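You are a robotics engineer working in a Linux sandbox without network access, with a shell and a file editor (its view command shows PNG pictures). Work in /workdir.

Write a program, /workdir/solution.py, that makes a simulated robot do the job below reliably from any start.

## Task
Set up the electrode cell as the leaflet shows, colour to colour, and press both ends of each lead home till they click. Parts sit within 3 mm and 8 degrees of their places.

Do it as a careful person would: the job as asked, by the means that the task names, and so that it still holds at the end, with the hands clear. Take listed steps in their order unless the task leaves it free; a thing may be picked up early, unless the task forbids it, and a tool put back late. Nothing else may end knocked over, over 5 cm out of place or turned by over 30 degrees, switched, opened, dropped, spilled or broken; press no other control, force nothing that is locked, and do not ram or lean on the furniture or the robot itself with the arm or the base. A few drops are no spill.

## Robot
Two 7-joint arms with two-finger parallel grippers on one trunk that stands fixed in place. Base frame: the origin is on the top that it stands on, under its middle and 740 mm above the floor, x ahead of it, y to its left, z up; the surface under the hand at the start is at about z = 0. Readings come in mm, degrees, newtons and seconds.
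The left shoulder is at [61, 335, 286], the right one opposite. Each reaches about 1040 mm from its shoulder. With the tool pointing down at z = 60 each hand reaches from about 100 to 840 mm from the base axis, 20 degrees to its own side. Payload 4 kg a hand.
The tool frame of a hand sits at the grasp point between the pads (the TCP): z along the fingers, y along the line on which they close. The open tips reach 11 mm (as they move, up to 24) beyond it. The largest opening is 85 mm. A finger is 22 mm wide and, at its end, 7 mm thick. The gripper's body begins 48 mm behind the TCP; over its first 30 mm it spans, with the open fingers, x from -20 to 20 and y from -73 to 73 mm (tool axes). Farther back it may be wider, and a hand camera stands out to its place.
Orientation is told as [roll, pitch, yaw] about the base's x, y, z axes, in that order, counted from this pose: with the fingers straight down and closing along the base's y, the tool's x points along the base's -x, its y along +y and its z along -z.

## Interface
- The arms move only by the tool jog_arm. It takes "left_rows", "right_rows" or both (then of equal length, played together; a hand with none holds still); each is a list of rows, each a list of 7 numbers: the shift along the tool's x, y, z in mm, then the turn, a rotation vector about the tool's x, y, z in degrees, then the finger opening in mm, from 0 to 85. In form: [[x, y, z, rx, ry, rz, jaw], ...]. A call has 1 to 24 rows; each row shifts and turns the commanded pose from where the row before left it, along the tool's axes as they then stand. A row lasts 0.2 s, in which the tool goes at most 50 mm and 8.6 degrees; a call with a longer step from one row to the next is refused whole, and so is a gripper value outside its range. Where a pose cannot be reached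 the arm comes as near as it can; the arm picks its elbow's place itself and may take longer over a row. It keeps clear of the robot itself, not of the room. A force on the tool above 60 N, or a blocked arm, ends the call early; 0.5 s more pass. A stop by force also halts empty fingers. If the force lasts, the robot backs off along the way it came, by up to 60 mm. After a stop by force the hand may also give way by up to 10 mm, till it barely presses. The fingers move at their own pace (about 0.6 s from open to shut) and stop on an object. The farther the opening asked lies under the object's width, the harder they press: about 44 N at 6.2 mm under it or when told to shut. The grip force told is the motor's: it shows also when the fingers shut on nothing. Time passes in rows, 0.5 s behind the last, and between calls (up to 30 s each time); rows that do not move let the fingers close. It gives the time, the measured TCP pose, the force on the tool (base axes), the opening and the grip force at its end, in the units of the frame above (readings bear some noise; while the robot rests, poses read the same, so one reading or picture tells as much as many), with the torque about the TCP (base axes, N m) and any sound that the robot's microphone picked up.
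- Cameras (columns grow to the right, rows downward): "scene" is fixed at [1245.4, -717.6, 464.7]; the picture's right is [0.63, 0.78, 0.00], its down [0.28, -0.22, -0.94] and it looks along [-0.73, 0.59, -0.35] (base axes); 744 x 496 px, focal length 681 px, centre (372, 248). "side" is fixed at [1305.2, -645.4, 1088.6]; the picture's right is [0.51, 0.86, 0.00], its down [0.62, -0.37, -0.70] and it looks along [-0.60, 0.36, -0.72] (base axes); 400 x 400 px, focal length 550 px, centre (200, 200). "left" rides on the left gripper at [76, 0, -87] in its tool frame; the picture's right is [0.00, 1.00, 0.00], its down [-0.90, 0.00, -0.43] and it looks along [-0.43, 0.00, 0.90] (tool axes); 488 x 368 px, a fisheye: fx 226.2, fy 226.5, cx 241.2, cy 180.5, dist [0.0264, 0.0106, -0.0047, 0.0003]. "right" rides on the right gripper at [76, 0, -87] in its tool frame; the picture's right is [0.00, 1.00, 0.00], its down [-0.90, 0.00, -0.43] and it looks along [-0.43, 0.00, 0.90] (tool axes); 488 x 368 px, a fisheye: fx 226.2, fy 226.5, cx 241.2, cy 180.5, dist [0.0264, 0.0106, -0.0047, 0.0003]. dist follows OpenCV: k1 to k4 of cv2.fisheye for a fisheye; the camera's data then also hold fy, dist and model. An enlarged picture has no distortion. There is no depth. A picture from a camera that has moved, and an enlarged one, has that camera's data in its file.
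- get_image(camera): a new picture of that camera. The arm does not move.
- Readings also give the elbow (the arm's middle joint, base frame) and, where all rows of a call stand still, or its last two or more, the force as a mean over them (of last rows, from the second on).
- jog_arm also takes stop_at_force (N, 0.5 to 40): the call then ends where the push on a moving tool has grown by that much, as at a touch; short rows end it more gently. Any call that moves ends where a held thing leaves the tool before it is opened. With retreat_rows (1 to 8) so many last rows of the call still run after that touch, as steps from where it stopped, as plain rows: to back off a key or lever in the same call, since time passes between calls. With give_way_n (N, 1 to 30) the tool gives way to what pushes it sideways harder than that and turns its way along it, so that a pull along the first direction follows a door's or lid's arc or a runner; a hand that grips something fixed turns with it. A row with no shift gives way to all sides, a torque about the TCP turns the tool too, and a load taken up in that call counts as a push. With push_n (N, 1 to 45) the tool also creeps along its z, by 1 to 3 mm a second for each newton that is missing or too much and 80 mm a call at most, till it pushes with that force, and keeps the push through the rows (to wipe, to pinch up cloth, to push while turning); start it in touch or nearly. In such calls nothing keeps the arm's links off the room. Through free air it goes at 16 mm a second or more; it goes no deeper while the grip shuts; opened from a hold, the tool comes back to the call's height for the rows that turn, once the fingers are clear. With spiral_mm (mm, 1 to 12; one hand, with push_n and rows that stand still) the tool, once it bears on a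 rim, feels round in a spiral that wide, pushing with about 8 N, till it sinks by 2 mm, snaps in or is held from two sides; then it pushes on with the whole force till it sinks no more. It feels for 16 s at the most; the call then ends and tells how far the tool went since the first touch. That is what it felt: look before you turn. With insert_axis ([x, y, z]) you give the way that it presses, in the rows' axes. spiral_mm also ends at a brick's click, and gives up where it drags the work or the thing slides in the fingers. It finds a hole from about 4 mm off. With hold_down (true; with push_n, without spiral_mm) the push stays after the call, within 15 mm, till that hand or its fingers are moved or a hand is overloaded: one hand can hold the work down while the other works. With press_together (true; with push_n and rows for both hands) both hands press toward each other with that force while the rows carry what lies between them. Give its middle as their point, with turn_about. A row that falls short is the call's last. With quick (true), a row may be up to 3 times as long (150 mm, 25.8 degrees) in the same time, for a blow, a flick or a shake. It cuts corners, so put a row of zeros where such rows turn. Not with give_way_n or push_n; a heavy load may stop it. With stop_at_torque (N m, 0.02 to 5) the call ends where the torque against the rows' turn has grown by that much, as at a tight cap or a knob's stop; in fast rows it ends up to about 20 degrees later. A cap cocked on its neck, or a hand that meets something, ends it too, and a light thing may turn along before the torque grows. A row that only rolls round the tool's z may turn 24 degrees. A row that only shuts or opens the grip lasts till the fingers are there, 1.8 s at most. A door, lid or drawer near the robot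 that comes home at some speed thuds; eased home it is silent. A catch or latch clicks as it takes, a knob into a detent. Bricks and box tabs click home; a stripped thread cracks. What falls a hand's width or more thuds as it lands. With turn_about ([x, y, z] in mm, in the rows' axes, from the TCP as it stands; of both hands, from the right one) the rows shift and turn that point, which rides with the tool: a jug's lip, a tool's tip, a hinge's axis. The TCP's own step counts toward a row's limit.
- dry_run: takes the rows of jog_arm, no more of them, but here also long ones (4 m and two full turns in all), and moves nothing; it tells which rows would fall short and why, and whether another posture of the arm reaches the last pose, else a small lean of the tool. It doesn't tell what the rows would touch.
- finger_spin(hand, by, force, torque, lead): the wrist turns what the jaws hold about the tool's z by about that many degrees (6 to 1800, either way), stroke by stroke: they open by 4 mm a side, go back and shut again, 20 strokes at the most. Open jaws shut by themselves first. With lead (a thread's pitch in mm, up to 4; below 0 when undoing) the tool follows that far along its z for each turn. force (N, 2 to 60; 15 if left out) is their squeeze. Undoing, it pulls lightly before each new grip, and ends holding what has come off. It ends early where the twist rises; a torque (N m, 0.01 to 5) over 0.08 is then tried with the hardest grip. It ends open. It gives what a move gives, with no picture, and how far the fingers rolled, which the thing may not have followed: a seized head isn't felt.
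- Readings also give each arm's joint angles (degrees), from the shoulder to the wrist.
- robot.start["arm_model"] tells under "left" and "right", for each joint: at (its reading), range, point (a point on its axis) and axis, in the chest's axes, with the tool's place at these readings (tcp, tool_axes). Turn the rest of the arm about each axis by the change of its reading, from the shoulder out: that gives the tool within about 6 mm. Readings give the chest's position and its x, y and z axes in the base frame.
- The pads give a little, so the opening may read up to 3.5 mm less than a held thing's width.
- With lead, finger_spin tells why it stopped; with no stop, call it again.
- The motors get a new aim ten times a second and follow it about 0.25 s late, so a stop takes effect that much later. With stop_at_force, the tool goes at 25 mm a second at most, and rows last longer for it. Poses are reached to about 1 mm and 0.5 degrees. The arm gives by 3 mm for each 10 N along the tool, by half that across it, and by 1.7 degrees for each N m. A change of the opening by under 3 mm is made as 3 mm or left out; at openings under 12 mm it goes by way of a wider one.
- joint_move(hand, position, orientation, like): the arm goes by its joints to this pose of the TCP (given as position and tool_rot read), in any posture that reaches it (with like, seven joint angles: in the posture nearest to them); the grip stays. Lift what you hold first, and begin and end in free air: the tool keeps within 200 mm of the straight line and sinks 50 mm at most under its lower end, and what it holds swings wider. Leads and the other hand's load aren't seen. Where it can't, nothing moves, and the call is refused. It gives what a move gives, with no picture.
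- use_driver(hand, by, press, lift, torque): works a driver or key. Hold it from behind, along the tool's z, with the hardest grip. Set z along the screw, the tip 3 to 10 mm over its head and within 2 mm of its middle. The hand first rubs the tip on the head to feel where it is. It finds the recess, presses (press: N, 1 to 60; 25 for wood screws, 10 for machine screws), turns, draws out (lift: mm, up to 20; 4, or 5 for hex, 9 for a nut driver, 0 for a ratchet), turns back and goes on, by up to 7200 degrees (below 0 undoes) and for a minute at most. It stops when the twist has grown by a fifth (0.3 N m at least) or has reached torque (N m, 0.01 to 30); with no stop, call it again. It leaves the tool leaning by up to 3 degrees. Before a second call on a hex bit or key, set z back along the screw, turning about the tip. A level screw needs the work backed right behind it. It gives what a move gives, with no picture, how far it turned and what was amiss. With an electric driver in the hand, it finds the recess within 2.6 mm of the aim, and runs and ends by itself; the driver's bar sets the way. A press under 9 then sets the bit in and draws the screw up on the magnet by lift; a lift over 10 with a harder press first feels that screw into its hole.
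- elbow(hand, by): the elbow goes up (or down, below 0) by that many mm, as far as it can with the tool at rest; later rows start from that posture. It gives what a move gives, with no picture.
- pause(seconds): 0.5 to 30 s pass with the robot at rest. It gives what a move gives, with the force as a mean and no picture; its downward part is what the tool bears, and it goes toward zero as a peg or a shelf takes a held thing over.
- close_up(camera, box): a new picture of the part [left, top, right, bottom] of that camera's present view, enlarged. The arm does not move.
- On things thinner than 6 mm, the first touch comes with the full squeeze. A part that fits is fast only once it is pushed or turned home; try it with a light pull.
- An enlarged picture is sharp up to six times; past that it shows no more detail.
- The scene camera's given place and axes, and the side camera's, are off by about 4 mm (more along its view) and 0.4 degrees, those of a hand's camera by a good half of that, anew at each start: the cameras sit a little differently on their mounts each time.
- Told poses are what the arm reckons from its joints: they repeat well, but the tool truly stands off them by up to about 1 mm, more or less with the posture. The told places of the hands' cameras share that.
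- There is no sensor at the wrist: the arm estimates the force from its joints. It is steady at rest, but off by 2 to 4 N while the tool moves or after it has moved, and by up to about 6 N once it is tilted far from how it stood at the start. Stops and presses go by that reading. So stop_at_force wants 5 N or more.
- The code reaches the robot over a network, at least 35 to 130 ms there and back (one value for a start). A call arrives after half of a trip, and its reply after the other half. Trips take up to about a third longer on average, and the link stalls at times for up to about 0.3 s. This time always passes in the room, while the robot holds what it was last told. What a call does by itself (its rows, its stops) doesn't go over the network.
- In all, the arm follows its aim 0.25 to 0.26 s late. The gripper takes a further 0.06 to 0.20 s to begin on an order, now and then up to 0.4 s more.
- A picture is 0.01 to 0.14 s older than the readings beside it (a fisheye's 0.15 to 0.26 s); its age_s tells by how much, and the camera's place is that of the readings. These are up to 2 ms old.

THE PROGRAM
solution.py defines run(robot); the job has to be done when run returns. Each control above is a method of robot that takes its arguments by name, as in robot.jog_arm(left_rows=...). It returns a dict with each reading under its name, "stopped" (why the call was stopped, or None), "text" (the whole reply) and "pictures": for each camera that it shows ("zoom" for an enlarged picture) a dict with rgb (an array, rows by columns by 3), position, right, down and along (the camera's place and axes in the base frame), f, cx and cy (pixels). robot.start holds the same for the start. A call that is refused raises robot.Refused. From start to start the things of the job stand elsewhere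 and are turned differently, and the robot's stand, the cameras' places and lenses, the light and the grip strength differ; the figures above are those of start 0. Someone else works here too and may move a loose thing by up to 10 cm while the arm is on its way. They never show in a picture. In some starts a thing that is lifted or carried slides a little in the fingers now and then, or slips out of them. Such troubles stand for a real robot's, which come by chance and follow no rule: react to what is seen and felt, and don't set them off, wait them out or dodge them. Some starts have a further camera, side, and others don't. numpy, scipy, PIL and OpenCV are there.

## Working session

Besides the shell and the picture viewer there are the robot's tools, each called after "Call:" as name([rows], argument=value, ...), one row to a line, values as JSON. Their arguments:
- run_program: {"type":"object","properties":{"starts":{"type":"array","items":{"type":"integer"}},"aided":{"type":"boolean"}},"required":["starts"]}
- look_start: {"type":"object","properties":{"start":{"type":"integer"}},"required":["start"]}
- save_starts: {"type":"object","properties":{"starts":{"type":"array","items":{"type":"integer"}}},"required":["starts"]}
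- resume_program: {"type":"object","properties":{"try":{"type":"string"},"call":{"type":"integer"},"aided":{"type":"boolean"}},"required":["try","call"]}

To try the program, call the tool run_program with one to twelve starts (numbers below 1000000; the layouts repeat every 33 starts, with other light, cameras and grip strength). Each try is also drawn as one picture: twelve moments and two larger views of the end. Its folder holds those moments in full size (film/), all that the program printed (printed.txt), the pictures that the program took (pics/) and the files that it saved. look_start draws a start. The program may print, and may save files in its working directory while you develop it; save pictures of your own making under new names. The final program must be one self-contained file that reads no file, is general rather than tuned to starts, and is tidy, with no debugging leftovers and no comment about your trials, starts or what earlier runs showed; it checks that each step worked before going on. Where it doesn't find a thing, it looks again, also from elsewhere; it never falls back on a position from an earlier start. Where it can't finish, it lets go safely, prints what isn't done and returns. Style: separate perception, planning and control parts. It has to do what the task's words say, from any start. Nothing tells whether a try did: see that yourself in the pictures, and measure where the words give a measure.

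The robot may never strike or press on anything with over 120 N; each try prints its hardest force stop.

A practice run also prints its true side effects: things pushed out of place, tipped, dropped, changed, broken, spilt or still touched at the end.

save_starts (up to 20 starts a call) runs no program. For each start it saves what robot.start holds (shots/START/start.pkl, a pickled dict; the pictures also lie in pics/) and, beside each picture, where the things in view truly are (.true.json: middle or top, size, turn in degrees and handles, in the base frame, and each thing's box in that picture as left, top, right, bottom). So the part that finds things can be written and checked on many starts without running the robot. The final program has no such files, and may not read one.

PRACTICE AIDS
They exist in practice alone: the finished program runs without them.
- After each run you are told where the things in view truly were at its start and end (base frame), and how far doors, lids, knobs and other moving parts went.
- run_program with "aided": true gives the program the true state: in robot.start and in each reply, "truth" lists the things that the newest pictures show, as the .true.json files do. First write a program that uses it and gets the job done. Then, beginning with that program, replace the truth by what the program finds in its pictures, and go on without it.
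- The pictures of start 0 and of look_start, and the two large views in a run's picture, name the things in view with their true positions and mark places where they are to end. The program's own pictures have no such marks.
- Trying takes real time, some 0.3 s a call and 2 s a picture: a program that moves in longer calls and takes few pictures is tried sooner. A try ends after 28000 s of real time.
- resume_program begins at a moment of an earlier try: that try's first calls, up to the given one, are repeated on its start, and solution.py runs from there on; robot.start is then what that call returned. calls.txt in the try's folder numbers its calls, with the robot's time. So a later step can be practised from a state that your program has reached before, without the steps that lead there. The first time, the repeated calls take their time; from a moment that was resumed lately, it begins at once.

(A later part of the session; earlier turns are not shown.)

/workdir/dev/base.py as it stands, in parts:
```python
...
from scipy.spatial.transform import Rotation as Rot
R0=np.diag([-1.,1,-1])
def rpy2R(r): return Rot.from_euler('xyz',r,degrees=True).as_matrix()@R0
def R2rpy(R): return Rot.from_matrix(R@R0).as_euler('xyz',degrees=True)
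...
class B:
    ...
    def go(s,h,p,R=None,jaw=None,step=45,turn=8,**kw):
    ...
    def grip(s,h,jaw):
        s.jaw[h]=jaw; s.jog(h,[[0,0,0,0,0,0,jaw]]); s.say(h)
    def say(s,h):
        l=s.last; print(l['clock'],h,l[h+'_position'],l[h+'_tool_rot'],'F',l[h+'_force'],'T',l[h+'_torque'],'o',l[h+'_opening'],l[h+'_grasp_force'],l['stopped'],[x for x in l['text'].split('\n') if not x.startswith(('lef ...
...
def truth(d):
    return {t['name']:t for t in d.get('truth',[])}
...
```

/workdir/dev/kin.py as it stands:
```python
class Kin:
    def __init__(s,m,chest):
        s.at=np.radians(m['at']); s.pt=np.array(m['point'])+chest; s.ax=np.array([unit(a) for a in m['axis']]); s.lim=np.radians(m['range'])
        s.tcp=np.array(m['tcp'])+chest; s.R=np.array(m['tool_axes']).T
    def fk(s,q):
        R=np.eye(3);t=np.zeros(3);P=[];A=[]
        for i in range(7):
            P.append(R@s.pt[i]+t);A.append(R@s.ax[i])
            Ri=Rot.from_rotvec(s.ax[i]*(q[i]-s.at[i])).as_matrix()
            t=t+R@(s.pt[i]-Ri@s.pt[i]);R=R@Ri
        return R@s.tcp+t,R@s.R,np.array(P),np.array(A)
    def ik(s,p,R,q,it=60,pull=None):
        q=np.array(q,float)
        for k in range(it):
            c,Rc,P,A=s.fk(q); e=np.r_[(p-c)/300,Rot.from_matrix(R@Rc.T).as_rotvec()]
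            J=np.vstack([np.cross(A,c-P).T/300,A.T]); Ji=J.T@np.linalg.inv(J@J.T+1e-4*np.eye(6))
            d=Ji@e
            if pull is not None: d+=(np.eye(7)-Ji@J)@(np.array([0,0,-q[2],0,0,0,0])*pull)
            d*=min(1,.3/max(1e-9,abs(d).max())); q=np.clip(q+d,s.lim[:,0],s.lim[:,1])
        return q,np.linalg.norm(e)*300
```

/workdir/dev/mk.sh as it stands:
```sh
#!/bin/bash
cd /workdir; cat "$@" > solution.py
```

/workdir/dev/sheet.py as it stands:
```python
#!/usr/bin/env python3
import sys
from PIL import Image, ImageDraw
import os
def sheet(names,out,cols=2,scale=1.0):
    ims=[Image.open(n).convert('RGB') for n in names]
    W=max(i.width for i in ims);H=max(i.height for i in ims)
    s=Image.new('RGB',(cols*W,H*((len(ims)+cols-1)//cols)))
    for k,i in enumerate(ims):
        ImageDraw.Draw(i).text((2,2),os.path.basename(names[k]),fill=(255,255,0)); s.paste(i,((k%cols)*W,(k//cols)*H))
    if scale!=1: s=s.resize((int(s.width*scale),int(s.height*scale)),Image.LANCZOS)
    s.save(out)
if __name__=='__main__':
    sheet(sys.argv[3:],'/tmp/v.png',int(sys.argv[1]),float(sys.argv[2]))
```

```bash
cd /workdir; cat runs/006_start0/printed.txt | head -48 | cut -c1-230; cd runs/006_start0; ../../dev/sheet.py 3 .7 glass_held.png glass1.png mag_held.png mag1.png lid_held.png lid1.png yel_held.png yel_over.png gre_held.png gre_over.png gre_in.png end.png
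```

```text
8.2 left [399.9, 330.2, 379.8] [0.0, 0.0, 0.0] F [0.6, 0.8, 1.1] T [-0.05, 0.0, 0.02] o 85.2 0.1 None []
10.3 right [676.1, -282.2, 151.4] [-0.1, 0.1, -89.9] F [1.5, -0.4, -2.8] T [-0.03, 0.25, -0.05] o 72.5 0.0 None []
11.7 right [675.6, -281.4, 59.4] [0.1, 0.1, -89.9] F [0.4, -1.6, -0.9] T [0.3, 0.06, -0.09] o 71.9 0.1 None []
12.7 right [675.6, -281.4, 59.2] [0.1, 0.1, -89.9] F [0.1, -1.7, -1.0] T [0.34, 0.02, -0.06] o 56.1 21.1 None []
14.0 right [674.4, -280.7, 170.2] [0.0, 0.1, -89.9] F [1.1, -1.9, -2.5] T [0.34, 0.26, -0.05] o 56.1 20.6 None []
16.5 right [458.3, -117.4, 168.6] [0.2, -0.1, -90.0] F [1.7, 0.1, -2.2] T [-0.04, 0.15, 0.0] o 56.1 21.1 None []
17.6 right [458.0, -118.0, 110.3] [0.2, -0.1, -90.0] F [0.4, -1.2, -1.6] T [0.15, 0.2, 0.0] o 56.1 20.7 None []
19.5 right [457.1, -117.5, 104.7] [0.1, -0.1, -90.0] F [-1.0, -2.0, 1.6] T [0.17, 0.16, 0.09] o 56.1 21.0 stopped in row 1 (right hand): the force on the tool changed by as much as was asked; the commanded pose now lies on the row
20.6 right [458.2, -118.2, 104.4] [0.1, -0.1, -90.0] F [1.9, -0.2, 0.2] T [-0.07, 0.36, 0.05] o 66.3 0.1 None []
21.8 right [457.9, -117.2, 170.1] [0.2, 0.0, -90.0] F [1.2, -1.1, -2.0] T [0.14, 0.25, -0.02] o 66.3 0.1 None []
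   TRUE glass cell {'centre': [454.0, -118.0, 65.0], 'yaw': 178.0, 'tilt': 0, 'foot_top_z': [35.0, 95.0]}
23.4 right [311.6, -170.9, 171.1] [0.0, 0.3, -90.0] F [0.7, -1.7, -1.3] T [0.27, 0.27, -0.01] o 32.5 0.0 None []
24.9 right [311.3, -171.6, 27.1] [-0.3, -0.3, -90.0] F [0.2, -0.8, -0.4] T [-0.02, 0.06, -0.11] o 32.5 0.0 None []
26.5 right [311.3, -171.6, 27.3] [-0.2, -0.2, -90.0] F [0.1, -0.6, -0.4] T [-0.04, 0.09, -0.1] o 18.9 16.7 None []
28.0 right [311.6, -170.8, 169.8] [-0.2, -0.2, -90.0] F [-0.5, 0.7, -1.8] T [-0.04, 0.01, -0.05] o 18.9 16.6 None []
29.9 right [459.2, -118.2, 170.4] [0.0, 0.1, -90.0] F [1.5, 0.5, -4.7] T [-0.21, 0.16, 0.07] o 18.9 17.3 None []
30.9 right [457.9, -118.7, 124.9] [0.0, 0.1, -89.9] F [-0.6, -0.1, -3.6] T [0.01, -0.03, 0.06] o 18.9 17.0 None []
31.8 right [457.7, -117.4, 125.0] [0.0, 0.1, -90.0] F [0.0, 0.5, -3.1] T [-0.08, 0.01, -0.01] o 18.9 16.8 None []
32.6 right [458.6, -118.2, 124.9] [0.0, 0.2, -90.0] F [0.6, 0.4, -2.8] T [-0.11, 0.12, 0.03] o 18.9 17.3 None []
33.6 right [458.2, -118.1, 124.6] [0.0, -0.3, -90.4] F [1.2, 0.2, -1.4] T [-0.16, 0.14, 0.0] o 18.9 17.5 None []
37.1 right [457.3, -118.1, 80.6] [0.0, -0.2, -89.9] F [-0.1, -0.7, -0.6] T [0.09, 0.08, 0.04] o 18.9 16.9 stopped in row 13 (right hand): the force on the tool changed by as much as was asked; the commanded pose now lies on the ro
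   TRUE glass cell {'centre': [456.0, -118.0, 65.0], 'yaw': 179.0, 'tilt': 1, 'foot_top_z': [35.0, 96.0]}
   TRUE stirring magnet {'centre': [457.0, -117.0, 59.0], 'yaw': -155.0, 'tilt': 1, 'foot_top_z': [53.0, 65.0]}
38.5 right [457.2, -118.1, 82.8] [0.1, -0.2, -89.9] F [-0.8, -2.6, -1.0] T [0.45, -0.05, 0.0] o 18.9 16.3 None []
39.9 right [457.3, -118.1, 82.9] [0.1, -0.2, -89.9] F [-0.4, -2.5, -0.6] T [0.43, -0.06, -0.02] o 19.5 0.1 None []
   TRUE glass cell {'centre': [456.0, -118.0, 66.0], 'yaw': 179.0, 'tilt': 1, 'foot_top_z': [35.0, 96.0]}
   TRUE stirring magnet {'centre': [450.0, -118.0, 45.0], 'yaw': -150.0, 'tilt': 1, 'foot_top_z': [39.0, 51.0]}
41.1 right [458.4, -117.6, 170.4] [-0.1, 0.2, -89.9] F [1.6, -0.3, -2.5] T [0.11, 0.22, -0.14] o 19.5 0.1 None []
   TRUE glass cell {'centre': [457.0, -117.0, 152.0], 'yaw': 179.0, 'tilt': 1, 'foot_top_z': [121.0, 183.0]}
   TRUE stirring magnet {'centre': [451.0, -117.0, 132.0], 'yaw': -150.0, 'tilt': 1, 'foot_top_z': [126.0, 138.0]}
44.0 right [388.5, -281.3, 169.1] [0.0, 0.2, -136.2] F [2.5, 0.5, -2.0] T [-0.06, 0.49, -0.13] o 20.1 0.1 None []
45.6 right [388.3, -279.6, 67.9] [0.7, 0.7, -135.9] F [0.4, 1.0, 3.3] T [-0.14, 0.35, 0.12] o 19.5 0.1 stopped in row 4 (right hand): the force on the tool passed its limit at 82 N (the readings are from after the stop); the comma
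52.1 right [388.2, -279.5, 67.9] [0.7, 0.7, -135.9] F [1.9, 1.0, -2.4] T [-0.16, 0.36, 0.11] o 19.5 0.0 None ['stops so far: 1, the hardest at 82 N']
53.4 right [388.7, -281.3, 169.1] [-0.1, -0.1, -136.0] F [1.2, 0.5, -3.9] T [-0.12, 0.15, 0.13] o 19.5 0.1 None ['stops so far: 1, the hardest at 82 N']
57.7 right [458.4, -118.0, 169.9] [0.1, 0.1, 90.2] F [-0.2, -2.5, -3.3] T [0.42, -0.01, -0.07] o 19.5 0.0 None ['stops so far: 1, the hardest at 82 N']
58.6 right [458.6, -118.3, 140.2] [0.1, 0.0, 89.7] F [0.5, -0.8, -2.5] T [0.12, 0.17, -0.07] o 19.5 0.0 None ['stops so far: 1, the hardest at 82 N']
61.3 right [457.7, -118.0, 99.7] [-0.1, -0.2, 90.3] F [0.2, 0.4, -3.8] T [0.1, -0.06, 0.0] o 19.5 0.2 None ['stops so far: 1, the hardest at 82 N']
67.6 right [457.5, -117.6, 99.9] [-0.1, -0.1, 90.2] F [0.8, -0.7, -2.9] T [0.08, 0.12, -0.15] o 19.5 0.1 None ['stops so far: 1, the hardest at 82 N']
69.5 right [457.9, -118.0, 200.3] [-0.2, 0.0, 90.0] F [0.1, 1.0, -4.0] T [0.05, 0.07, -0.08] o 19.5 0.2 None ['stops so far: 1, the hardest at 82 N']
   TRUE glass cell {'centre': [459.0, -118.0, 184.0], 'yaw': -1.0, 'tilt': 1, 'foot_top_z': [153.0, 215.0]}
   TRUE cell lid {'centre': [380.0, -289.0, 11.0], 'yaw': 134.0, 'tilt': 0, 'foot_top_z': [0.0, 22.0]}
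73.8 right [458.0, -119.3, 200.2] [-0.1, -0.3, -31.7] F [0.6, -1.6, -2.6] T [0.13, 0.13, 0.05] o 19.5 0.0 None ['right hand out of reach, approached as far as the arm can: row 16 (row 16: joint 6, 7 at its end (1 is at the shoulde
75.3 right [337.0, -85.8, 210.6] [0.2, -0.1, -31.7] F [0.8, -0.7, -2.8] T [0.16, 0.2, -0.11] o 19.5 0.0 None ['right hand out of reach, approached as far as the arm can: row 4 (row 4: joint 6, 7 at its end (1 is at the shoulder); 
76.5 right [286.4, -72.8, 150.3] [0.4, 0.1, -31.7] F [1.1, -2.7, -2.1] T [0.32, 0.28, 0.07] o 19.5 0.1 None ['right hand out of reach, approached as far as the arm can: row 3 (row 3: joint 6, 7 at its end (1 is at the shoulder); s
78.3 right [286.8, -72.9, 150.4] [0.4, 0.2, -31.4] F [2.3, -2.0, 0.2] T [0.2, 0.44, 0.06] o 5.3 0.0 None ['stops so far: 1, the hardest at 82 N']
79.2 right [280.0, -72.0, 159.3] [0.5, 0.1, -31.4] F [1.8, -1.8, -2.6] T [0.13, 0.3, 0.06] o 5.3 0.0 None ['right hand out of reach, approached as far as the arm can: row 1 (row 1: joint 6, 7 at its end (1 is at the shoulder); sho
80.3 right [300.8, -78.6, 166.0] [0.6, 0.3, -32.5] F [1.1, -1.6, -2.1] T [0.11, 0.22, -0.01] o 5.3 0.1 None ['right hand out of reach, approached as far as the arm can: row 1 (row 1: joint 6, 7 at its end (1 is at the shoulder); s
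81.2 right [312.5, -82.2, 168.9] [0.8, 0.2, -33.5] F [1.1, -1.7, -0.7] T [0.2, 0.15, -0.09] o 5.3 0.2 None ['right hand out of reach, approached as far as the arm can: row 1 (row 1: joint 6, 7 at its end (1 is at the shoulder); sh
```

View /tmp/v.png

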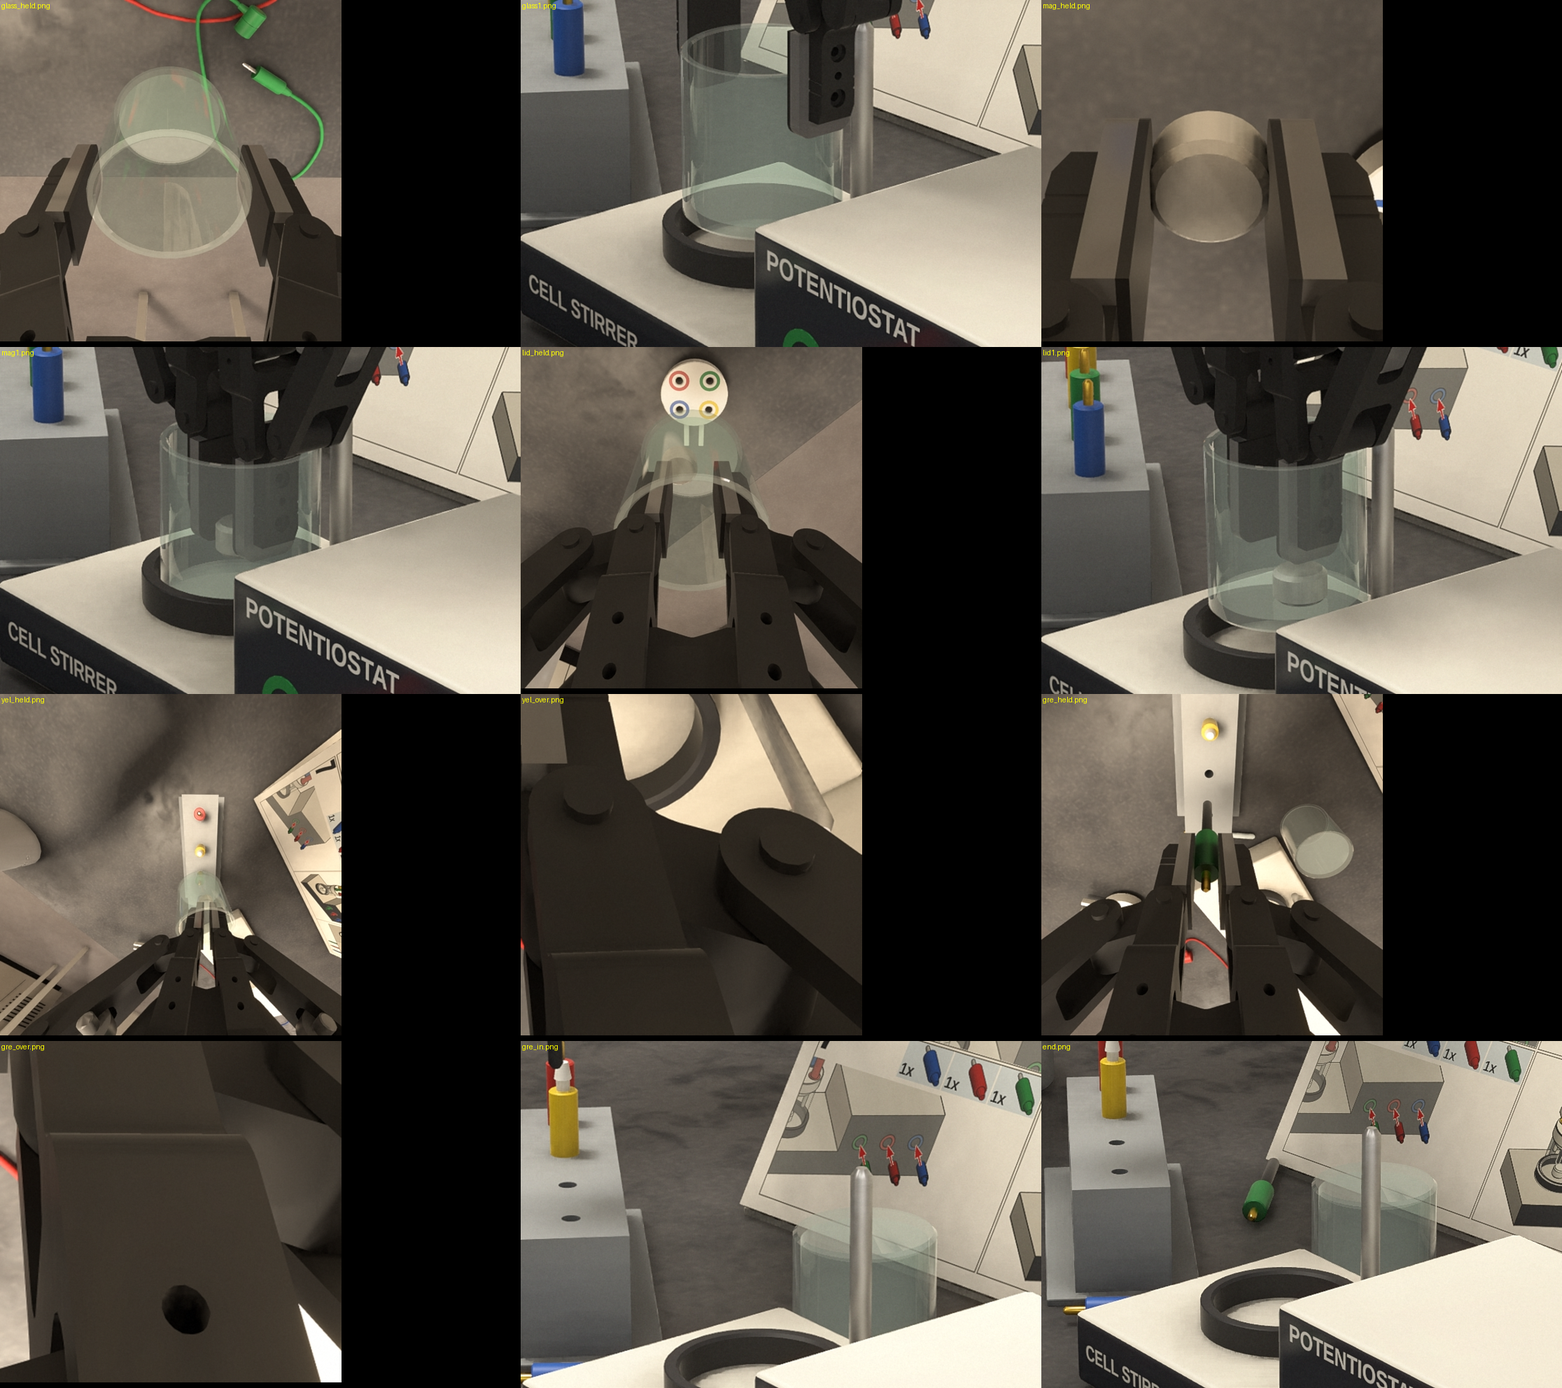

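```bash
cd /workdir; cat >> dev/kin.py <<'EOF'
def canon(K,p,R):
    sh=K.pt[1]; w=p-R[:,2]*310-sh; az=np.arctan2(w[1],w[0])*K.ax[0][2]
    best=None
    for j7 in (-120,0,120):
      for j6 in (70,-40):
        q,e=K.ik(p,R,np.r_[az,np.radians([30,0,90,0,j6,j7])],it=30,pull=.5)
        c=e*10+abs(q[2])+abs(q[4])
        if best is None or c<best[0]: best=(c,q,e)
    return best[1],best[2]
def jm(b,K,h,p,R):
    p=np.array(p,float); q,e=canon(K,p,R); t=b.last['clock']; q0=np.array(b.last[h+'_joint angles'])
    b.last=b.r.joint_move(hand=h,position=[float(v) for v in p],orientation=[float(v) for v in R2rpy(R)],like=[float(v) for v in np.degrees(q)]); print('JM',round(e,1),np.round(np.degrees(q)),np.round(np.array(b.last[h+'_joint angles'])-q0),round(b.last['clock']-t,1)); b.say(h)
EOF
cat > dev/e5.py <<'EOF'
def run(robot):
    b=B(robot); h='right'; b.fixed=robot.start['pictures']
    K=Kin(robot.start['arm_model'][h],np.array(robot.start['chest position']))
    R=rpy2R([0,0,-90]); 
    jm(b,K,h,[330,-200,200],R)
    M=np.array([312,-171,0.])
    for hold,hgt,op,up in [(16,19,21,5),(16,19,21,5),(17.5,19,21,5),(12,19,21,5),(16,19,21,2),(16,19,21,2),(16,45,21,5),(16,45,21,5),(16,45,24,5),(16,45,24,5),(16,45,32,5),(16,45,32,5),(16,45,32,2),(12,45,32,5)]:
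        b.go(h,M+[0,0,50],R,jaw=32); b.go(h,M+[0,0,24.4+up],R); b.grip(h,hold); b.go(h,[330,-210,24.4+up+hgt],R)
        t0=truth(robot.get_image(camera=h))['stirring magnet']
        b.grip(h,op)
        t1=truth(robot.get_image(camera=h))['stirring magnet']
        print('DROP',hold,hgt,op,up,t0['centre'],t1['centre'],t1['tilt'],b.last['right_opening'])
        M=np.array(t1['centre']);M[2]=0
EOF
dev/mk.sh dev/base.py dev/kin.py dev/e5.py
```

```text
(no output)
```

Call:
run_program(starts=[0,33], aided=true)

```text
start 0: the program ran to its end; ended at 89 s after 99 calls; force stops 0; side effects: none; picture: runs/007_start0/film.png
truly, at the start (base frame, mm): glass cell middle [675.0, -281.0, 30.0], turned 177.0 degrees; stirring magnet middle [312.0, -171.0, 6.0], turned -155.0 degrees; cell lid middle [380.0, -289.0, 11.0], turned 134.0 degrees; green electrode middle [270.0, -76.0, 51.0], turned -32.0 degrees; red electrode middle [202.0, -34.0, 51.0], turned -32.0 degrees; blue electrode middle [304.0, -97.0, 51.0], turned -32.0 degrees; yellow gas tube middle [236.0, -55.0, 52.0], turned -32.0 degrees; green connector middle [736.0, -252.0, 9.0], turned 146.0 degrees; green plug middle [756.0, -300.0, 6.0], turned -123.0 degrees; red connector middle [509.0, -264.0, 8.0], turned 164.0 degrees; red plug middle [690.0, -210.0, 6.0], turned -94.0 degrees; blue connector middle [919.0, -57.0, 8.0], turned -164.0 degrees; blue plug middle [847.0, -91.0, 6.0], turned 88.0 degrees; leaflet middle [422.0, 162.0, 133.0], turned 5.0 degrees; potentiostat middle [530.0, -118.0, 56.0], turned 0.0 degrees; electrode holder middle [253.0, -65.0, 27.0], turned -32.0 degrees
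truly, at the end (base frame, mm): glass cell middle [675.0, -281.0, 30.0], turned 177.0 degrees; stirring magnet middle [345.0, -219.0, 10.0], turned -90.0 degrees; cell lid middle [380.0, -289.0, 11.0], turned 134.0 degrees; green electrode middle [270.0, -76.0, 51.0], turned -32.0 degrees; red electrode middle [202.0, -34.0, 51.0], turned -32.0 degrees; blue electrode middle [304.0, -97.0, 51.0], turned -32.0 degrees; yellow gas tube middle [236.0, -55.0, 52.0], turned -32.0 degrees; green connector middle [736.0, -252.0, 9.0], turned 146.0 degrees; green plug middle [756.0, -300.0, 6.0], turned -123.0 degrees; red connector middle [509.0, -264.0, 8.0], turned 164.0 degrees; red plug middle [690.0, -210.0, 6.0], turned -94.0 degrees; blue connector middle [919.0, -57.0, 8.0], turned -164.0 degrees; blue plug middle [847.0, -91.0, 6.0], turned 88.0 degrees; electrode holder middle [253.0, -65.0, 27.0], turned -32.0 degrees; leaflet middle [422.0, 162.0, 133.0], turned 5.0 degrees; potentiostat middle [530.0, -118.0, 56.0], turned 0.0 degrees
3.9, -206.4, 50.6] [0.0, 0.1, -89.9] F [-0.4, -3.0, -1.8] T [0.29, 0.02, 0.05] o 31.9 0.1 None []
69.0 right [344.5, -206.1, 29.1] [-0.1, 0.1, -90.0] F [0.9, -1.0, -2.5] T [0.3, 0.25, -0.01] o 31.9 0.0 None []
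70.1 right [344.4, -206.2, 29.0] [0.2, -0.1, -90.0] F [1.0, -1.8, -2.3] T [0.44, 0.21, -0.07] o 16.1 0.1 None []
71.3 right [329.9, -210.1, 74.2] [0.2, -0.1, -90.0] F [1.0, -1.3, -1.7] T [0.19, 0.22, -0.11] o 16.1 0.1 None []
72.7 right [329.7, -210.1, 74.2] [0.2, -0.1, -90.0] F [0.8, -1.3, -1.9] T [0.21, 0.21, -0.13] o 31.9 0.1 None []
DROP 16 45 32 5 [343.0, -206.0, 10.0] [343.0, -206.0, 10.0] 90 31.9
73.7 right [342.8, -205.7, 50.1] [-0.3, 0.2, -90.0] F [1.5, -1.2, -0.2] T [0.1, 0.23, 0.01] o 31.9 0.0 None []
74.5 right [342.9, -206.7, 29.3] [0.1, -0.1, -90.0] F [1.9, 0.6, -1.0] T [-0.16, 0.29, 0.07] o 31.9 0.0 None []
75.6 right [343.1, -206.3, 29.6] [0.2, -0.1, -90.0] F [1.7, -0.4, -0.4] T [0.03, 0.28, -0.02] o 16.1 0.1 None []
76.8 right [330.2, -210.5, 75.1] [-0.1, 0.0, -90.0] F [2.5, 1.1, -2.2] T [-0.19, 0.33, -0.08] o 16.1 0.1 None []
78.2 right [330.3, -210.3, 74.8] [-0.2, 0.0, -90.0] F [2.2, 1.2, -2.5] T [-0.21, 0.29, -0.09] o 31.9 0.1 None []
DROP 16 45 32 5 [344.0, -221.0, 10.0] [344.0, -221.0, 10.0] 90 31.9
79.2 right [344.0, -220.4, 49.5] [-0.3, 0.0, -90.0] F [-0.5, -1.0, -1.3] T [0.15, 0.07, 0.07] o 31.9 0.1 None []
80.0 right [343.7, -221.0, 26.2] [0.4, 0.0, -90.0] F [1.7, 1.0, -0.2] T [-0.27, 0.36, 0.02] o 31.9 0.1 None []
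81.1 right [343.6, -221.1, 26.2] [0.4, 0.0, -90.0] F [1.8, 1.1, -0.3] T [-0.3, 0.37, 0.05] o 16.1 0.1 None []
82.1 right [330.4, -210.1, 71.4] [-0.1, 0.0, -90.1] F [1.5, -2.4, -2.3] T [0.34, 0.19, 0.01] o 16.1 0.0 None []
83.3 right [330.2, -210.2, 71.4] [-0.2, 0.0, -90.1] F [1.1, -2.3, -0.9] T [0.29, 0.07, 0.08] o 31.9 0.1 None []
DROP 16 45 32 2 [344.0, -219.0, 10.0] [344.0, -219.0, 10.0] 90 31.9
84.4 right [343.9, -219.4, 49.4] [0.2, 0.0, -90.1] F [2.1, -0.6, -0.5] T [0.07, 0.38, 0.2] o 31.9 0.0 None []
85.3 right [344.8, -218.9, 30.3] [0.2, 0.0, -90.1] F [2.3, -0.5, -3.4] T [0.07, 0.41, 0.01] o 31.9 0.0 None []
86.5 right [344.7, -218.7, 30.4] [-0.1, 0.3, -90.1] F [1.7, -0.8, -4.1] T [0.12, 0.37, -0.05] o 12.1 0.0 None []
87.6 right [330.1, -210.0, 74.6] [0.1, -0.4, -89.6] F [0.5, 0.0, -1.5] T [-0.1, 0.15, -0.14] o 12.1 0.1 None []
88.8 right [330.0, -209.8, 74.3] [0.0, -0.4, -89.7] F [0.4, -1.2, -0.4] T [0.16, 0.23, -0.09] o 31.9 0.0 None []
DROP 12 45 32 5 [345.0, -219.0, 10.0] [345.0, -219.0, 10.0] 90 31.9

start 33: the program ran to its end; ended at 86 s after 99 calls; force stops 0; side effects: none; picture: runs/007_start33/film.png
truly, at the start (base frame, mm): glass cell middle [675.0, -281.0, 30.0], turned 177.0 degrees; stirring magnet middle [312.0, -171.0, 6.0], turned -155.0 degrees; cell lid middle [380.0, -289.0, 11.0], turned 134.0 degrees; green electrode middle [270.0, -76.0, 51.0], turned -32.0 degrees; red electrode middle [202.0, -34.0, 51.0], turned -32.0 degrees; blue electrode middle [304.0, -97.0, 51.0], turned -32.0 degrees; yellow gas tube middle [236.0, -55.0, 52.0], turned -32.0 degrees; green connector middle [736.0, -252.0, 9.0], turned 146.0 degrees; green plug middle [756.0, -300.0, 6.0], turned -123.0 degrees; red connector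 middle [509.0, -264.0, 8.0], turned 164.0 degrees; red plug middle [690.0, -210.0, 6.0], turned -94.0 degrees; blue connector middle [919.0, -57.0, 8.0], turned -164.0 degrees; blue plug middle [847.0, -91.0, 6.0], turned 88.0 degrees; leaflet middle [422.0, 162.0, 133.0], turned 5.0 degrees; green lead middle [751.0, -338.0, 7.0]; red lead middle [636.0, -234.0, 2.0]
truly, at the end (base frame, mm): glass cell middle [675.0, -281.0, 30.0], turned 177.0 degrees; stirring magnet middle [318.0, -210.0, 10.0], turned -90.0 degrees; cell lid middle [380.0, -289.0, 11.0], turned 134.0 degrees; green electrode middle [270.0, -76.0, 51.0], turned -32.0 degrees; red electrode middle [202.0, -34.0, 51.0], turned -32.0 degrees; blue electrode middle [304.0, -97.0, 51.0], turned -32.0 degrees; yellow gas tube middle [236.0, -55.0, 52.0], turned -32.0 degrees; green connector middle [736.0, -252.0, 9.0], turned 146.0 degrees; green plug middle [756.0, -300.0, 6.0], turned -123.0 degrees; red connector middle [509.0, -264.0, 8.0], turned 164.0 degrees; red plug middle [690.0, -210.0, 6.0], turned -94.0 degrees; blue connector middle [919.0, -57.0, 8.0], turned -164.0 degrees; blue plug middle [847.0, -91.0, 6.0], turned 88.0 degrees; electrode holder middle [253.0, -65.0, 27.0], turned -32.0 degrees; potentiostat middle [530.0, -118.0, 56.0], turned 0.0 degrees; leaflet middle [422.0, 162.0, 133.0], turned 5.0 degrees
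.0, 9.0] 90 24.0
67.9 right [319.0, -210.0, 49.4] [-0.1, -0.3, -89.6] F [1.0, 1.6, 1.2] T [-0.16, 0.17, -0.03] o 32.0 0.0 None []
68.7 right [318.6, -210.7, 29.7] [0.1, -0.1, -90.2] F [-0.6, -0.4, 1.3] T [0.04, -0.09, -0.05] o 32.0 0.0 None []
69.6 right [318.8, -210.5, 29.9] [0.1, 0.0, -90.2] F [-0.2, 0.0, 1.7] T [0.01, -0.03, -0.06] o 16.0 0.1 None []
70.6 right [329.5, -209.4, 74.1] [0.2, 0.0, -90.2] F [0.6, 0.5, -0.3] T [0.12, 0.11, 0.01] o 16.0 0.1 None []
71.7 right [329.7, -209.3, 73.9] [-0.2, 0.3, -90.2] F [0.8, 0.5, -0.3] T [0.13, 0.12, 0.0] o 32.0 0.1 None []
DROP 16 45 32 5 [319.0, -210.0, 9.0] [319.0, -210.0, 9.0] 90 32.0
72.6 right [319.4, -209.5, 50.1] [0.1, -0.1, -89.7] F [1.1, 2.0, 1.3] T [-0.13, 0.22, 0.01] o 32.0 0.0 None []
73.4 right [319.1, -210.7, 29.7] [0.1, 0.0, -90.2] F [0.7, 1.3, 0.6] T [-0.01, 0.2, -0.02] o 32.0 0.0 None []
74.6 right [319.2, -210.7, 29.6] [0.2, 0.0, -90.2] F [1.1, 1.0, 0.6] T [0.03, 0.25, -0.02] o 16.0 0.1 None []
75.6 right [329.5, -209.7, 74.6] [-0.3, 0.0, -89.7] F [2.2, -0.5, 0.8] T [0.27, 0.34, 0.01] o 16.0 0.1 None []
76.7 right [329.6, -209.9, 74.4] [-0.3, 0.0, -89.7] F [2.0, -0.4, 0.9] T [0.26, 0.33, 0.0] o 32.0 0.1 None []
DROP 16 45 32 5 [319.0, -210.0, 9.0] [319.0, -210.0, 9.0] 90 32.0
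77.5 right [319.5, -209.3, 49.9] [0.1, -0.1, -90.2] F [1.0, 0.0, 1.5] T [0.29, 0.24, -0.02] o 32.0 0.2 None []
78.3 right [318.5, -210.6, 26.0] [0.1, 0.0, -90.2] F [1.0, 0.9, 1.4] T [0.0, 0.23, 0.0] o 32.0 0.1 None []
79.3 right [318.4, -210.6, 25.9] [0.1, 0.0, -90.2] F [1.3, 0.9, 1.6] T [0.02, 0.27, 0.01] o 16.0 0.0 None []
80.3 right [330.1, -210.2, 72.1] [0.2, 0.0, -89.7] F [-0.1, 1.1, 1.2] T [-0.08, -0.03, -0.03] o 16.0 0.1 None []
81.4 right [330.1, -210.4, 71.9] [0.1, -0.1, -89.7] F [-0.1, 1.0, 1.1] T [-0.07, -0.04, -0.03] o 32.0 0.0 None []
DROP 16 45 32 2 [320.0, -210.0, 9.0] [320.0, -210.0, 9.0] 90 32.0
82.2 right [321.0, -209.8, 50.1] [-0.3, 0.1, -90.1] F [0.9, 1.1, 2.0] T [-0.07, 0.26, 0.06] o 32.0 0.0 None []
83.0 right [319.7, -209.8, 28.8] [0.0, -0.3, -90.1] F [0.8, -0.2, 0.4] T [0.06, 0.26, 0.08] o 32.0 0.1 None []
84.0 right [319.7, -209.7, 28.9] [0.0, -0.2, -90.1] F [0.9, -0.2, 0.2] T [0.06, 0.26, 0.07] o 12.0 0.1 None []
85.0 right [329.3, -210.6, 75.3] [0.4, 0.1, -90.0] F [0.9, 0.0, 0.8] T [0.19, 0.16, 0.02] o 12.0 0.1 None []
86.1 right [329.3, -210.6, 74.9] [0.0, 0.4, -90.1] F [0.9, -0.2, 0.7] T [0.19, 0.15, 0.05] o 32.0 0.2 None []
DROP 12 45 32 5 [318.0, -210.0, 10.0] [318.0, -210.0, 10.0] 90 32.0
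```

```bash
cd /workdir; grep -hE "DROP|JM" runs/00[78]*/printed.txt
```

```text
JM 0.0 [ 25.   7.   0. 121.  -0.  52.  65.] [-87.  44. -77.  25. -35. -42. -79.] 4.8
DROP 16 19 21 5 [330.0, -212.0, 24.0] [323.0, -215.0, 6.0] 0 20.8
DROP 16 19 21 5 [330.0, -209.0, 25.0] [322.0, -209.0, 6.0] 0 20.8
DROP 17.5 19 21 5 [322.0, -209.0, 6.0] [322.0, -209.0, 6.0] 0 20.5
DROP 12 19 21 5 [331.0, -210.0, 24.0] [338.0, -209.0, 6.0] 0 21.7
DROP 16 19 21 2 [330.0, -209.0, 25.0] [326.0, -213.0, 6.0] 0 20.8
DROP 16 19 21 2 [330.0, -209.0, 25.0] [337.0, -208.0, 6.0] 0 20.8
DROP 16 45 21 5 [330.0, -209.0, 50.0] [324.0, -213.0, 6.0] 0 20.8
DROP 16 45 21 5 [331.0, -210.0, 52.0] [357.0, -189.0, 6.0] 180 20.8
DROP 16 45 24 5 [330.0, -209.0, 49.0] [344.0, -209.0, 10.0] 90 23.9
DROP 16 45 24 5 [344.0, -206.0, 10.0] [344.0, -206.0, 10.0] 90 23.9
DROP 16 45 32 5 [343.0, -206.0, 10.0] [343.0, -206.0, 10.0] 90 31.9
DROP 16 45 32 5 [344.0, -221.0, 10.0] [344.0, -221.0, 10.0] 90 31.9
DROP 16 45 32 2 [344.0, -219.0, 10.0] [344.0, -219.0, 10.0] 90 31.9
DROP 12 45 32 5 [345.0, -219.0, 10.0] [345.0, -219.0, 10.0] 90 31.9
JM 0.0 [ 25.   7.   0. 121.   0.  52.  65.] [  7. -26. -56.  42.  26. -28. 207.] 11.2
DROP 16 19 21 5 [330.0, -210.0, 26.0] [323.0, -215.0, 6.0] 0 20.8
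DROP 16 19 21 5 [330.0, -208.0, 25.0] [322.0, -209.0, 6.0] 0 20.8
DROP 17.5 19 21 5 [330.0, -209.0, 25.0] [365.0, -202.0, 6.0] 180 20.8
DROP 12 19 21 5 [330.0, -210.0, 25.0] [333.0, -210.0, 6.0] 180 20.8
DROP 16 19 21 2 [330.0, -209.0, 24.0] [326.0, -214.0, 6.0] 180 20.8
DROP 16 19 21 2 [331.0, -211.0, 25.0] [328.0, -210.0, 6.0] 180 20.8
DROP 16 45 21 5 [330.0, -209.0, 50.0] [317.0, -212.0, 6.0] 180 20.8
DROP 16 45 21 5 [329.0, -209.0, 52.0] [318.0, -210.0, 10.0] 90 20.8
DROP 16 45 24 5 [318.0, -210.0, 9.0] [318.0, -210.0, 9.0] 90 24.0
DROP 16 45 24 5 [319.0, -210.0, 9.0] [319.0, -210.0, 9.0] 90 24.0
DROP 16 45 32 5 [319.0, -210.0, 9.0] [319.0, -210.0, 9.0] 90 32.0
DROP 16 45 32 5 [319.0, -210.0, 9.0] [319.0, -210.0, 9.0] 90 32.0
DROP 16 45 32 2 [320.0, -210.0, 9.0] [320.0, -210.0, 9.0] 90 32.0
DROP 12 45 32 5 [318.0, -210.0, 10.0] [318.0, -210.0, 10.0] 90 32.0
```

```bash
cd /workdir; python3 - <<'EOF'
s=open('dev/base.py').read()
s=s.replace("R0=np.diag","import builtins\ndef print(*a):\n    with open('log.txt','a') as f: builtins.print(*a,file=f)\nR0=np.diag",1)
open('dev/base.py','w').write(s)
EOF
cat > dev/e5.py <<'EOF'
def run(robot):
    b=B(robot); h='right'; b.fixed=robot.start['pictures']
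    K=Kin(robot.start['arm_model'][h],np.array(robot.start['chest position']))
    R=rpy2R([0,0,-90]); 
    jm(b,K,h,[330,-200,200],R)
    M=np.array([312,-171,0.])
    for hold,tip,op,up in [(16,17.5,19.5,7),(16,17.5,19.5,7),(16,17.5,21,7),(16,17.5,21,7),(16,17.5,19.5,4),(16,17.5,19.5,4),(16,17.5,21,4),(16,17.5,21,4),(12,17.5,21,7),(12,17.5,21,7),(16,17.5,30,7),(16,17.5,30,7),(16,17.5,21,8),(16,17.5,21,8),(16,21,21,7),(16,21,21,7),(16,52,32,6),(16,52,32,6),(16,52,32,6)]:
        b.go(h,M+[0,0,24.4+up+12],R,jaw=28); b.go(h,M+[0,0,24.4+up],R); b.grip(h,hold); b.go(h,[330,-210,24.4+tip],R)
        t0=truth(robot.get_image(camera=h))['stirring magnet']
        b.grip(h,op)
        t1=truth(robot.get_image(camera=h))['stirring magnet']
        print('DROP',hold,tip,op,up,t0['centre'],t0['tilt'],np.array(t1['centre'])[:2]-t0['centre'][:2],t1['tilt'],b.last['right_opening'])
        M=np.array(t1['centre']);M[2]=0
        if t1['tilt']==90: break
EOF
dev/mk.sh dev/base.py dev/kin.py dev/e5.py
```

```text
(no output)
```

Call:
run_program(starts=[0,33], aided=true)

```text
start 0: the program ran to its end; ended at 113 s after 127 calls; force stops 0; side effects: none; picture: runs/008_start0/film.png
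truly, at the start (base frame, mm): glass cell middle [675.0, -281.0, 30.0], turned 177.0 degrees; stirring magnet middle [312.0, -171.0, 6.0], turned -155.0 degrees; cell lid middle [380.0, -289.0, 11.0], turned 134.0 degrees; green electrode middle [270.0, -76.0, 51.0], turned -32.0 degrees; red electrode middle [202.0, -34.0, 51.0], turned -32.0 degrees; blue electrode middle [304.0, -97.0, 51.0], turned -32.0 degrees; yellow gas tube middle [236.0, -55.0, 52.0], turned -32.0 degrees; green connector middle [736.0, -252.0, 9.0], turned 146.0 degrees; green plug middle [756.0, -300.0, 6.0], turned -123.0 degrees; red connector middle [509.0, -264.0, 8.0], turned 164.0 degrees; red plug middle [690.0, -210.0, 6.0], turned -94.0 degrees; blue connector middle [919.0, -57.0, 8.0], turned -164.0 degrees; blue plug middle [847.0, -91.0, 6.0], turned 88.0 degrees; leaflet middle [422.0, 162.0, 133.0], turned 5.0 degrees; potentiostat middle [530.0, -118.0, 56.0], turned 0.0 degrees; electrode holder middle [253.0, -65.0, 27.0], turned -32.0 degrees
truly, at the end (base frame, mm): glass cell middle [675.0, -281.0, 30.0], turned 177.0 degrees; stirring magnet middle [313.0, -208.0, 10.0], turned -99.0 degrees; cell lid middle [380.0, -289.0, 11.0], turned 134.0 degrees; green electrode middle [270.0, -76.0, 51.0], turned -32.0 degrees; red electrode middle [202.0, -34.0, 51.0], turned -32.0 degrees; blue electrode middle [304.0, -97.0, 51.0], turned -32.0 degrees; yellow gas tube middle [236.0, -55.0, 52.0], turned -32.0 degrees; green connector middle [736.0, -252.0, 9.0], turned 146.0 degrees; green plug middle [756.0, -300.0, 6.0], turned -123.0 degrees; red connector middle [509.0, -264.0, 8.0], turned 164.0 degrees; red plug middle [690.0, -210.0, 6.0], turned -94.0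 degrees; blue connector middle [919.0, -57.0, 8.0], turned -164.0 degrees; blue plug middle [847.0, -91.0, 6.0], turned 88.0 degrees; electrode holder middle [253.0, -65.0, 27.0], turned -32.0 degrees; leaflet middle [422.0, 162.0, 133.0], turned 5.0 degrees; potentiostat middle [530.0, -118.0, 56.0], turned 0.0 degrees

start 33: the program ran to its end; ended at 117 s after 134 calls; force stops 0; side effects: none; picture: runs/008_start33/film.png
truly, at the start (base frame, mm): glass cell middle [675.0, -281.0, 30.0], turned 177.0 degrees; stirring magnet middle [312.0, -171.0, 6.0], turned -155.0 degrees; cell lid middle [380.0, -289.0, 11.0], turned 134.0 degrees; green electrode middle [270.0, -76.0, 51.0], turned -32.0 degrees; red electrode middle [202.0, -34.0, 51.0], turned -32.0 degrees; blue electrode middle [304.0, -97.0, 51.0], turned -32.0 degrees; yellow gas tube middle [236.0, -55.0, 52.0], turned -32.0 degrees; green connector middle [736.0, -252.0, 9.0], turned 146.0 degrees; green plug middle [756.0, -300.0, 6.0], turned -123.0 degrees; red connector middle [509.0, -264.0, 8.0], turned 164.0 degrees; red plug middle [690.0, -210.0, 6.0], turned -94.0 degrees; blue connector middle [919.0, -57.0, 8.0], turned -164.0 degrees; blue plug middle [847.0, -91.0, 6.0], turned 88.0 degrees; leaflet middle [422.0, 162.0, 133.0], turned 5.0 degrees; green lead middle [751.0, -338.0, 7.0]; red lead middle [636.0, -234.0, 2.0]
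truly, at the end (base frame, mm): glass cell middle [675.0, -281.0, 30.0], turned 177.0 degrees; stirring magnet middle [357.0, -209.0, 6.0], turned -11.0 degrees; cell lid middle [361.0, -352.0, 11.0], turned 135.0 degrees; green electrode middle [270.0, -76.0, 51.0], turned -32.0 degrees; red electrode middle [202.0, -34.0, 51.0], turned -32.0 degrees; blue electrode middle [304.0, -97.0, 51.0], turned -32.0 degrees; yellow gas tube middle [236.0, -55.0, 52.0], turned -32.0 degrees; green connector middle [736.0, -252.0, 9.0], turned 146.0 degrees; green plug middle [756.0, -300.0, 6.0], turned -123.0 degrees; red connector middle [509.0, -264.0, 8.0], turned 164.0 degrees; red plug middle [690.0, -210.0, 6.0], turned -94.0 degrees; blue connector middle [919.0, -57.0, 8.0], turned -164.0 degrees; blue plug middle [847.0, -91.0, 6.0], turned 88.0 degrees; electrode holder middle [253.0, -65.0, 27.0], turned -32.0 degrees; potentiostat middle [530.0, -118.0, 56.0], turned 0.0 degrees; leaflet middle [422.0, 162.0, 133.0], turned 5.0 degrees
```

```bash
cd /workdir; grep -hE "DROP" runs/008*/log.txt
```

```text
DROP 16 17.5 19.5 7 [330.0, -211.0, 16.0] 1 [4. 0.] 0 19.5
DROP 16 17.5 19.5 7 [330.0, -211.0, 17.0] 1 [-4. -2.] 0 20.1
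DROP 16 17.5 21 7 [329.0, -209.0, 17.0] 1 [-5.  0.] 0 20.8
DROP 16 17.5 21 7 [330.0, -211.0, 15.0] 2 [1. 0.] 0 20.5
DROP 16 17.5 19.5 4 [329.0, -210.0, 18.0] 1 [5. 0.] 0 20.1
DROP 16 17.5 19.5 4 [330.0, -210.0, 19.0] 1 [-1.  2.] 0 20.1
DROP 16 17.5 21 4 [330.0, -211.0, 18.0] 0 [-5.  1.] 0 20.8
DROP 16 17.5 21 4 [330.0, -210.0, 19.0] 1 [-4.  1.] 0 20.8
DROP 12 17.5 21 7 [329.0, -212.0, 15.0] 0 [0. 1.] 0 21.1
DROP 12 17.5 21 7 [329.0, -209.0, 17.0] 1 [-3.  0.] 0 21.7
DROP 16 17.5 30 7 [330.0, -211.0, 16.0] 1 [ 2. -8.] 0 30.4
DROP 16 17.5 30 7 [330.0, -209.0, 15.0] 1 [2. 0.] 0 30.1
DROP 16 17.5 21 8 [331.0, -209.0, 6.0] 0 [0. 0.] 0 21.1
DROP 16 17.5 21 8 [330.0, -209.0, 6.0] 0 [0. 0.] 0 21.1
DROP 16 21 21 7 [330.0, -210.0, 19.0] 0 [5. 0.] 0 21.1
DROP 16 21 21 7 [330.0, -211.0, 19.0] 1 [5. 1.] 0 21.7
DROP 16 52 32 6 [329.0, -210.0, 51.0] 1 [14. -9.] 0 31.9
DROP 16 52 32 6 [330.0, -210.0, 52.0] 0 [-17.   2.] 90 31.6
DROP 16 17.5 19.5 7 [329.0, -210.0, 16.0] 1 [-5.  0.] 0 19.5
DROP 16 17.5 19.5 7 [330.0, -210.0, 17.0] 1 [0. 0.] 0 20.0
DROP 16 17.5 21 7 [330.0, -210.0, 16.0] 0 [ 3. -1.] 0 20.8
DROP 16 17.5 21 7 [331.0, -210.0, 16.0] 1 [-5.  1.] 0 21.1
DROP 16 17.5 19.5 4 [330.0, -211.0, 19.0] 1 [ 0. -2.] 0 20.0
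DROP 16 17.5 19.5 4 [330.0, -210.0, 21.0] 1 [6. 0.] 0 20.0
DROP 16 17.5 21 4 [330.0, -209.0, 18.0] 0 [4. 0.] 0 20.8
DROP 16 17.5 21 4 [330.0, -212.0, 19.0] 1 [-3.  4.] 0 20.8
DROP 12 17.5 21 7 [330.0, -210.0, 17.0] 1 [-5.  0.] 0 20.8
DROP 12 17.5 21 7 [331.0, -210.0, 17.0] 0 [1. 1.] 0 20.8
DROP 16 17.5 30 7 [330.0, -209.0, 16.0] 1 [ 0. -1.] 0 30.1
DROP 16 17.5 30 7 [330.0, -209.0, 15.0] 1 [3. 0.] 0 30.4
DROP 16 17.5 21 8 [330.0, -210.0, 15.0] 1 [ 1. -1.] 0 21.1
DROP 16 17.5 21 8 [329.0, -210.0, 16.0] 0 [0. 0.] 0 21.1
DROP 16 21 21 7 [330.0, -210.0, 20.0] 0 [0. 1.] 0 20.8
DROP 16 21 21 7 [330.0, -210.0, 19.0] 1 [-1. -1.] 0 21.1
DROP 16 52 32 6 [329.0, -209.0, 52.0] 0 [ 25. -36.] 180 32.0
DROP 16 52 32 6 [330.0, -210.0, 52.0] 179 [9. 6.] 0 32.0
DROP 16 52 32 6 [329.0, -208.0, 51.0] 1 [28. -1.] 0 32.0
```

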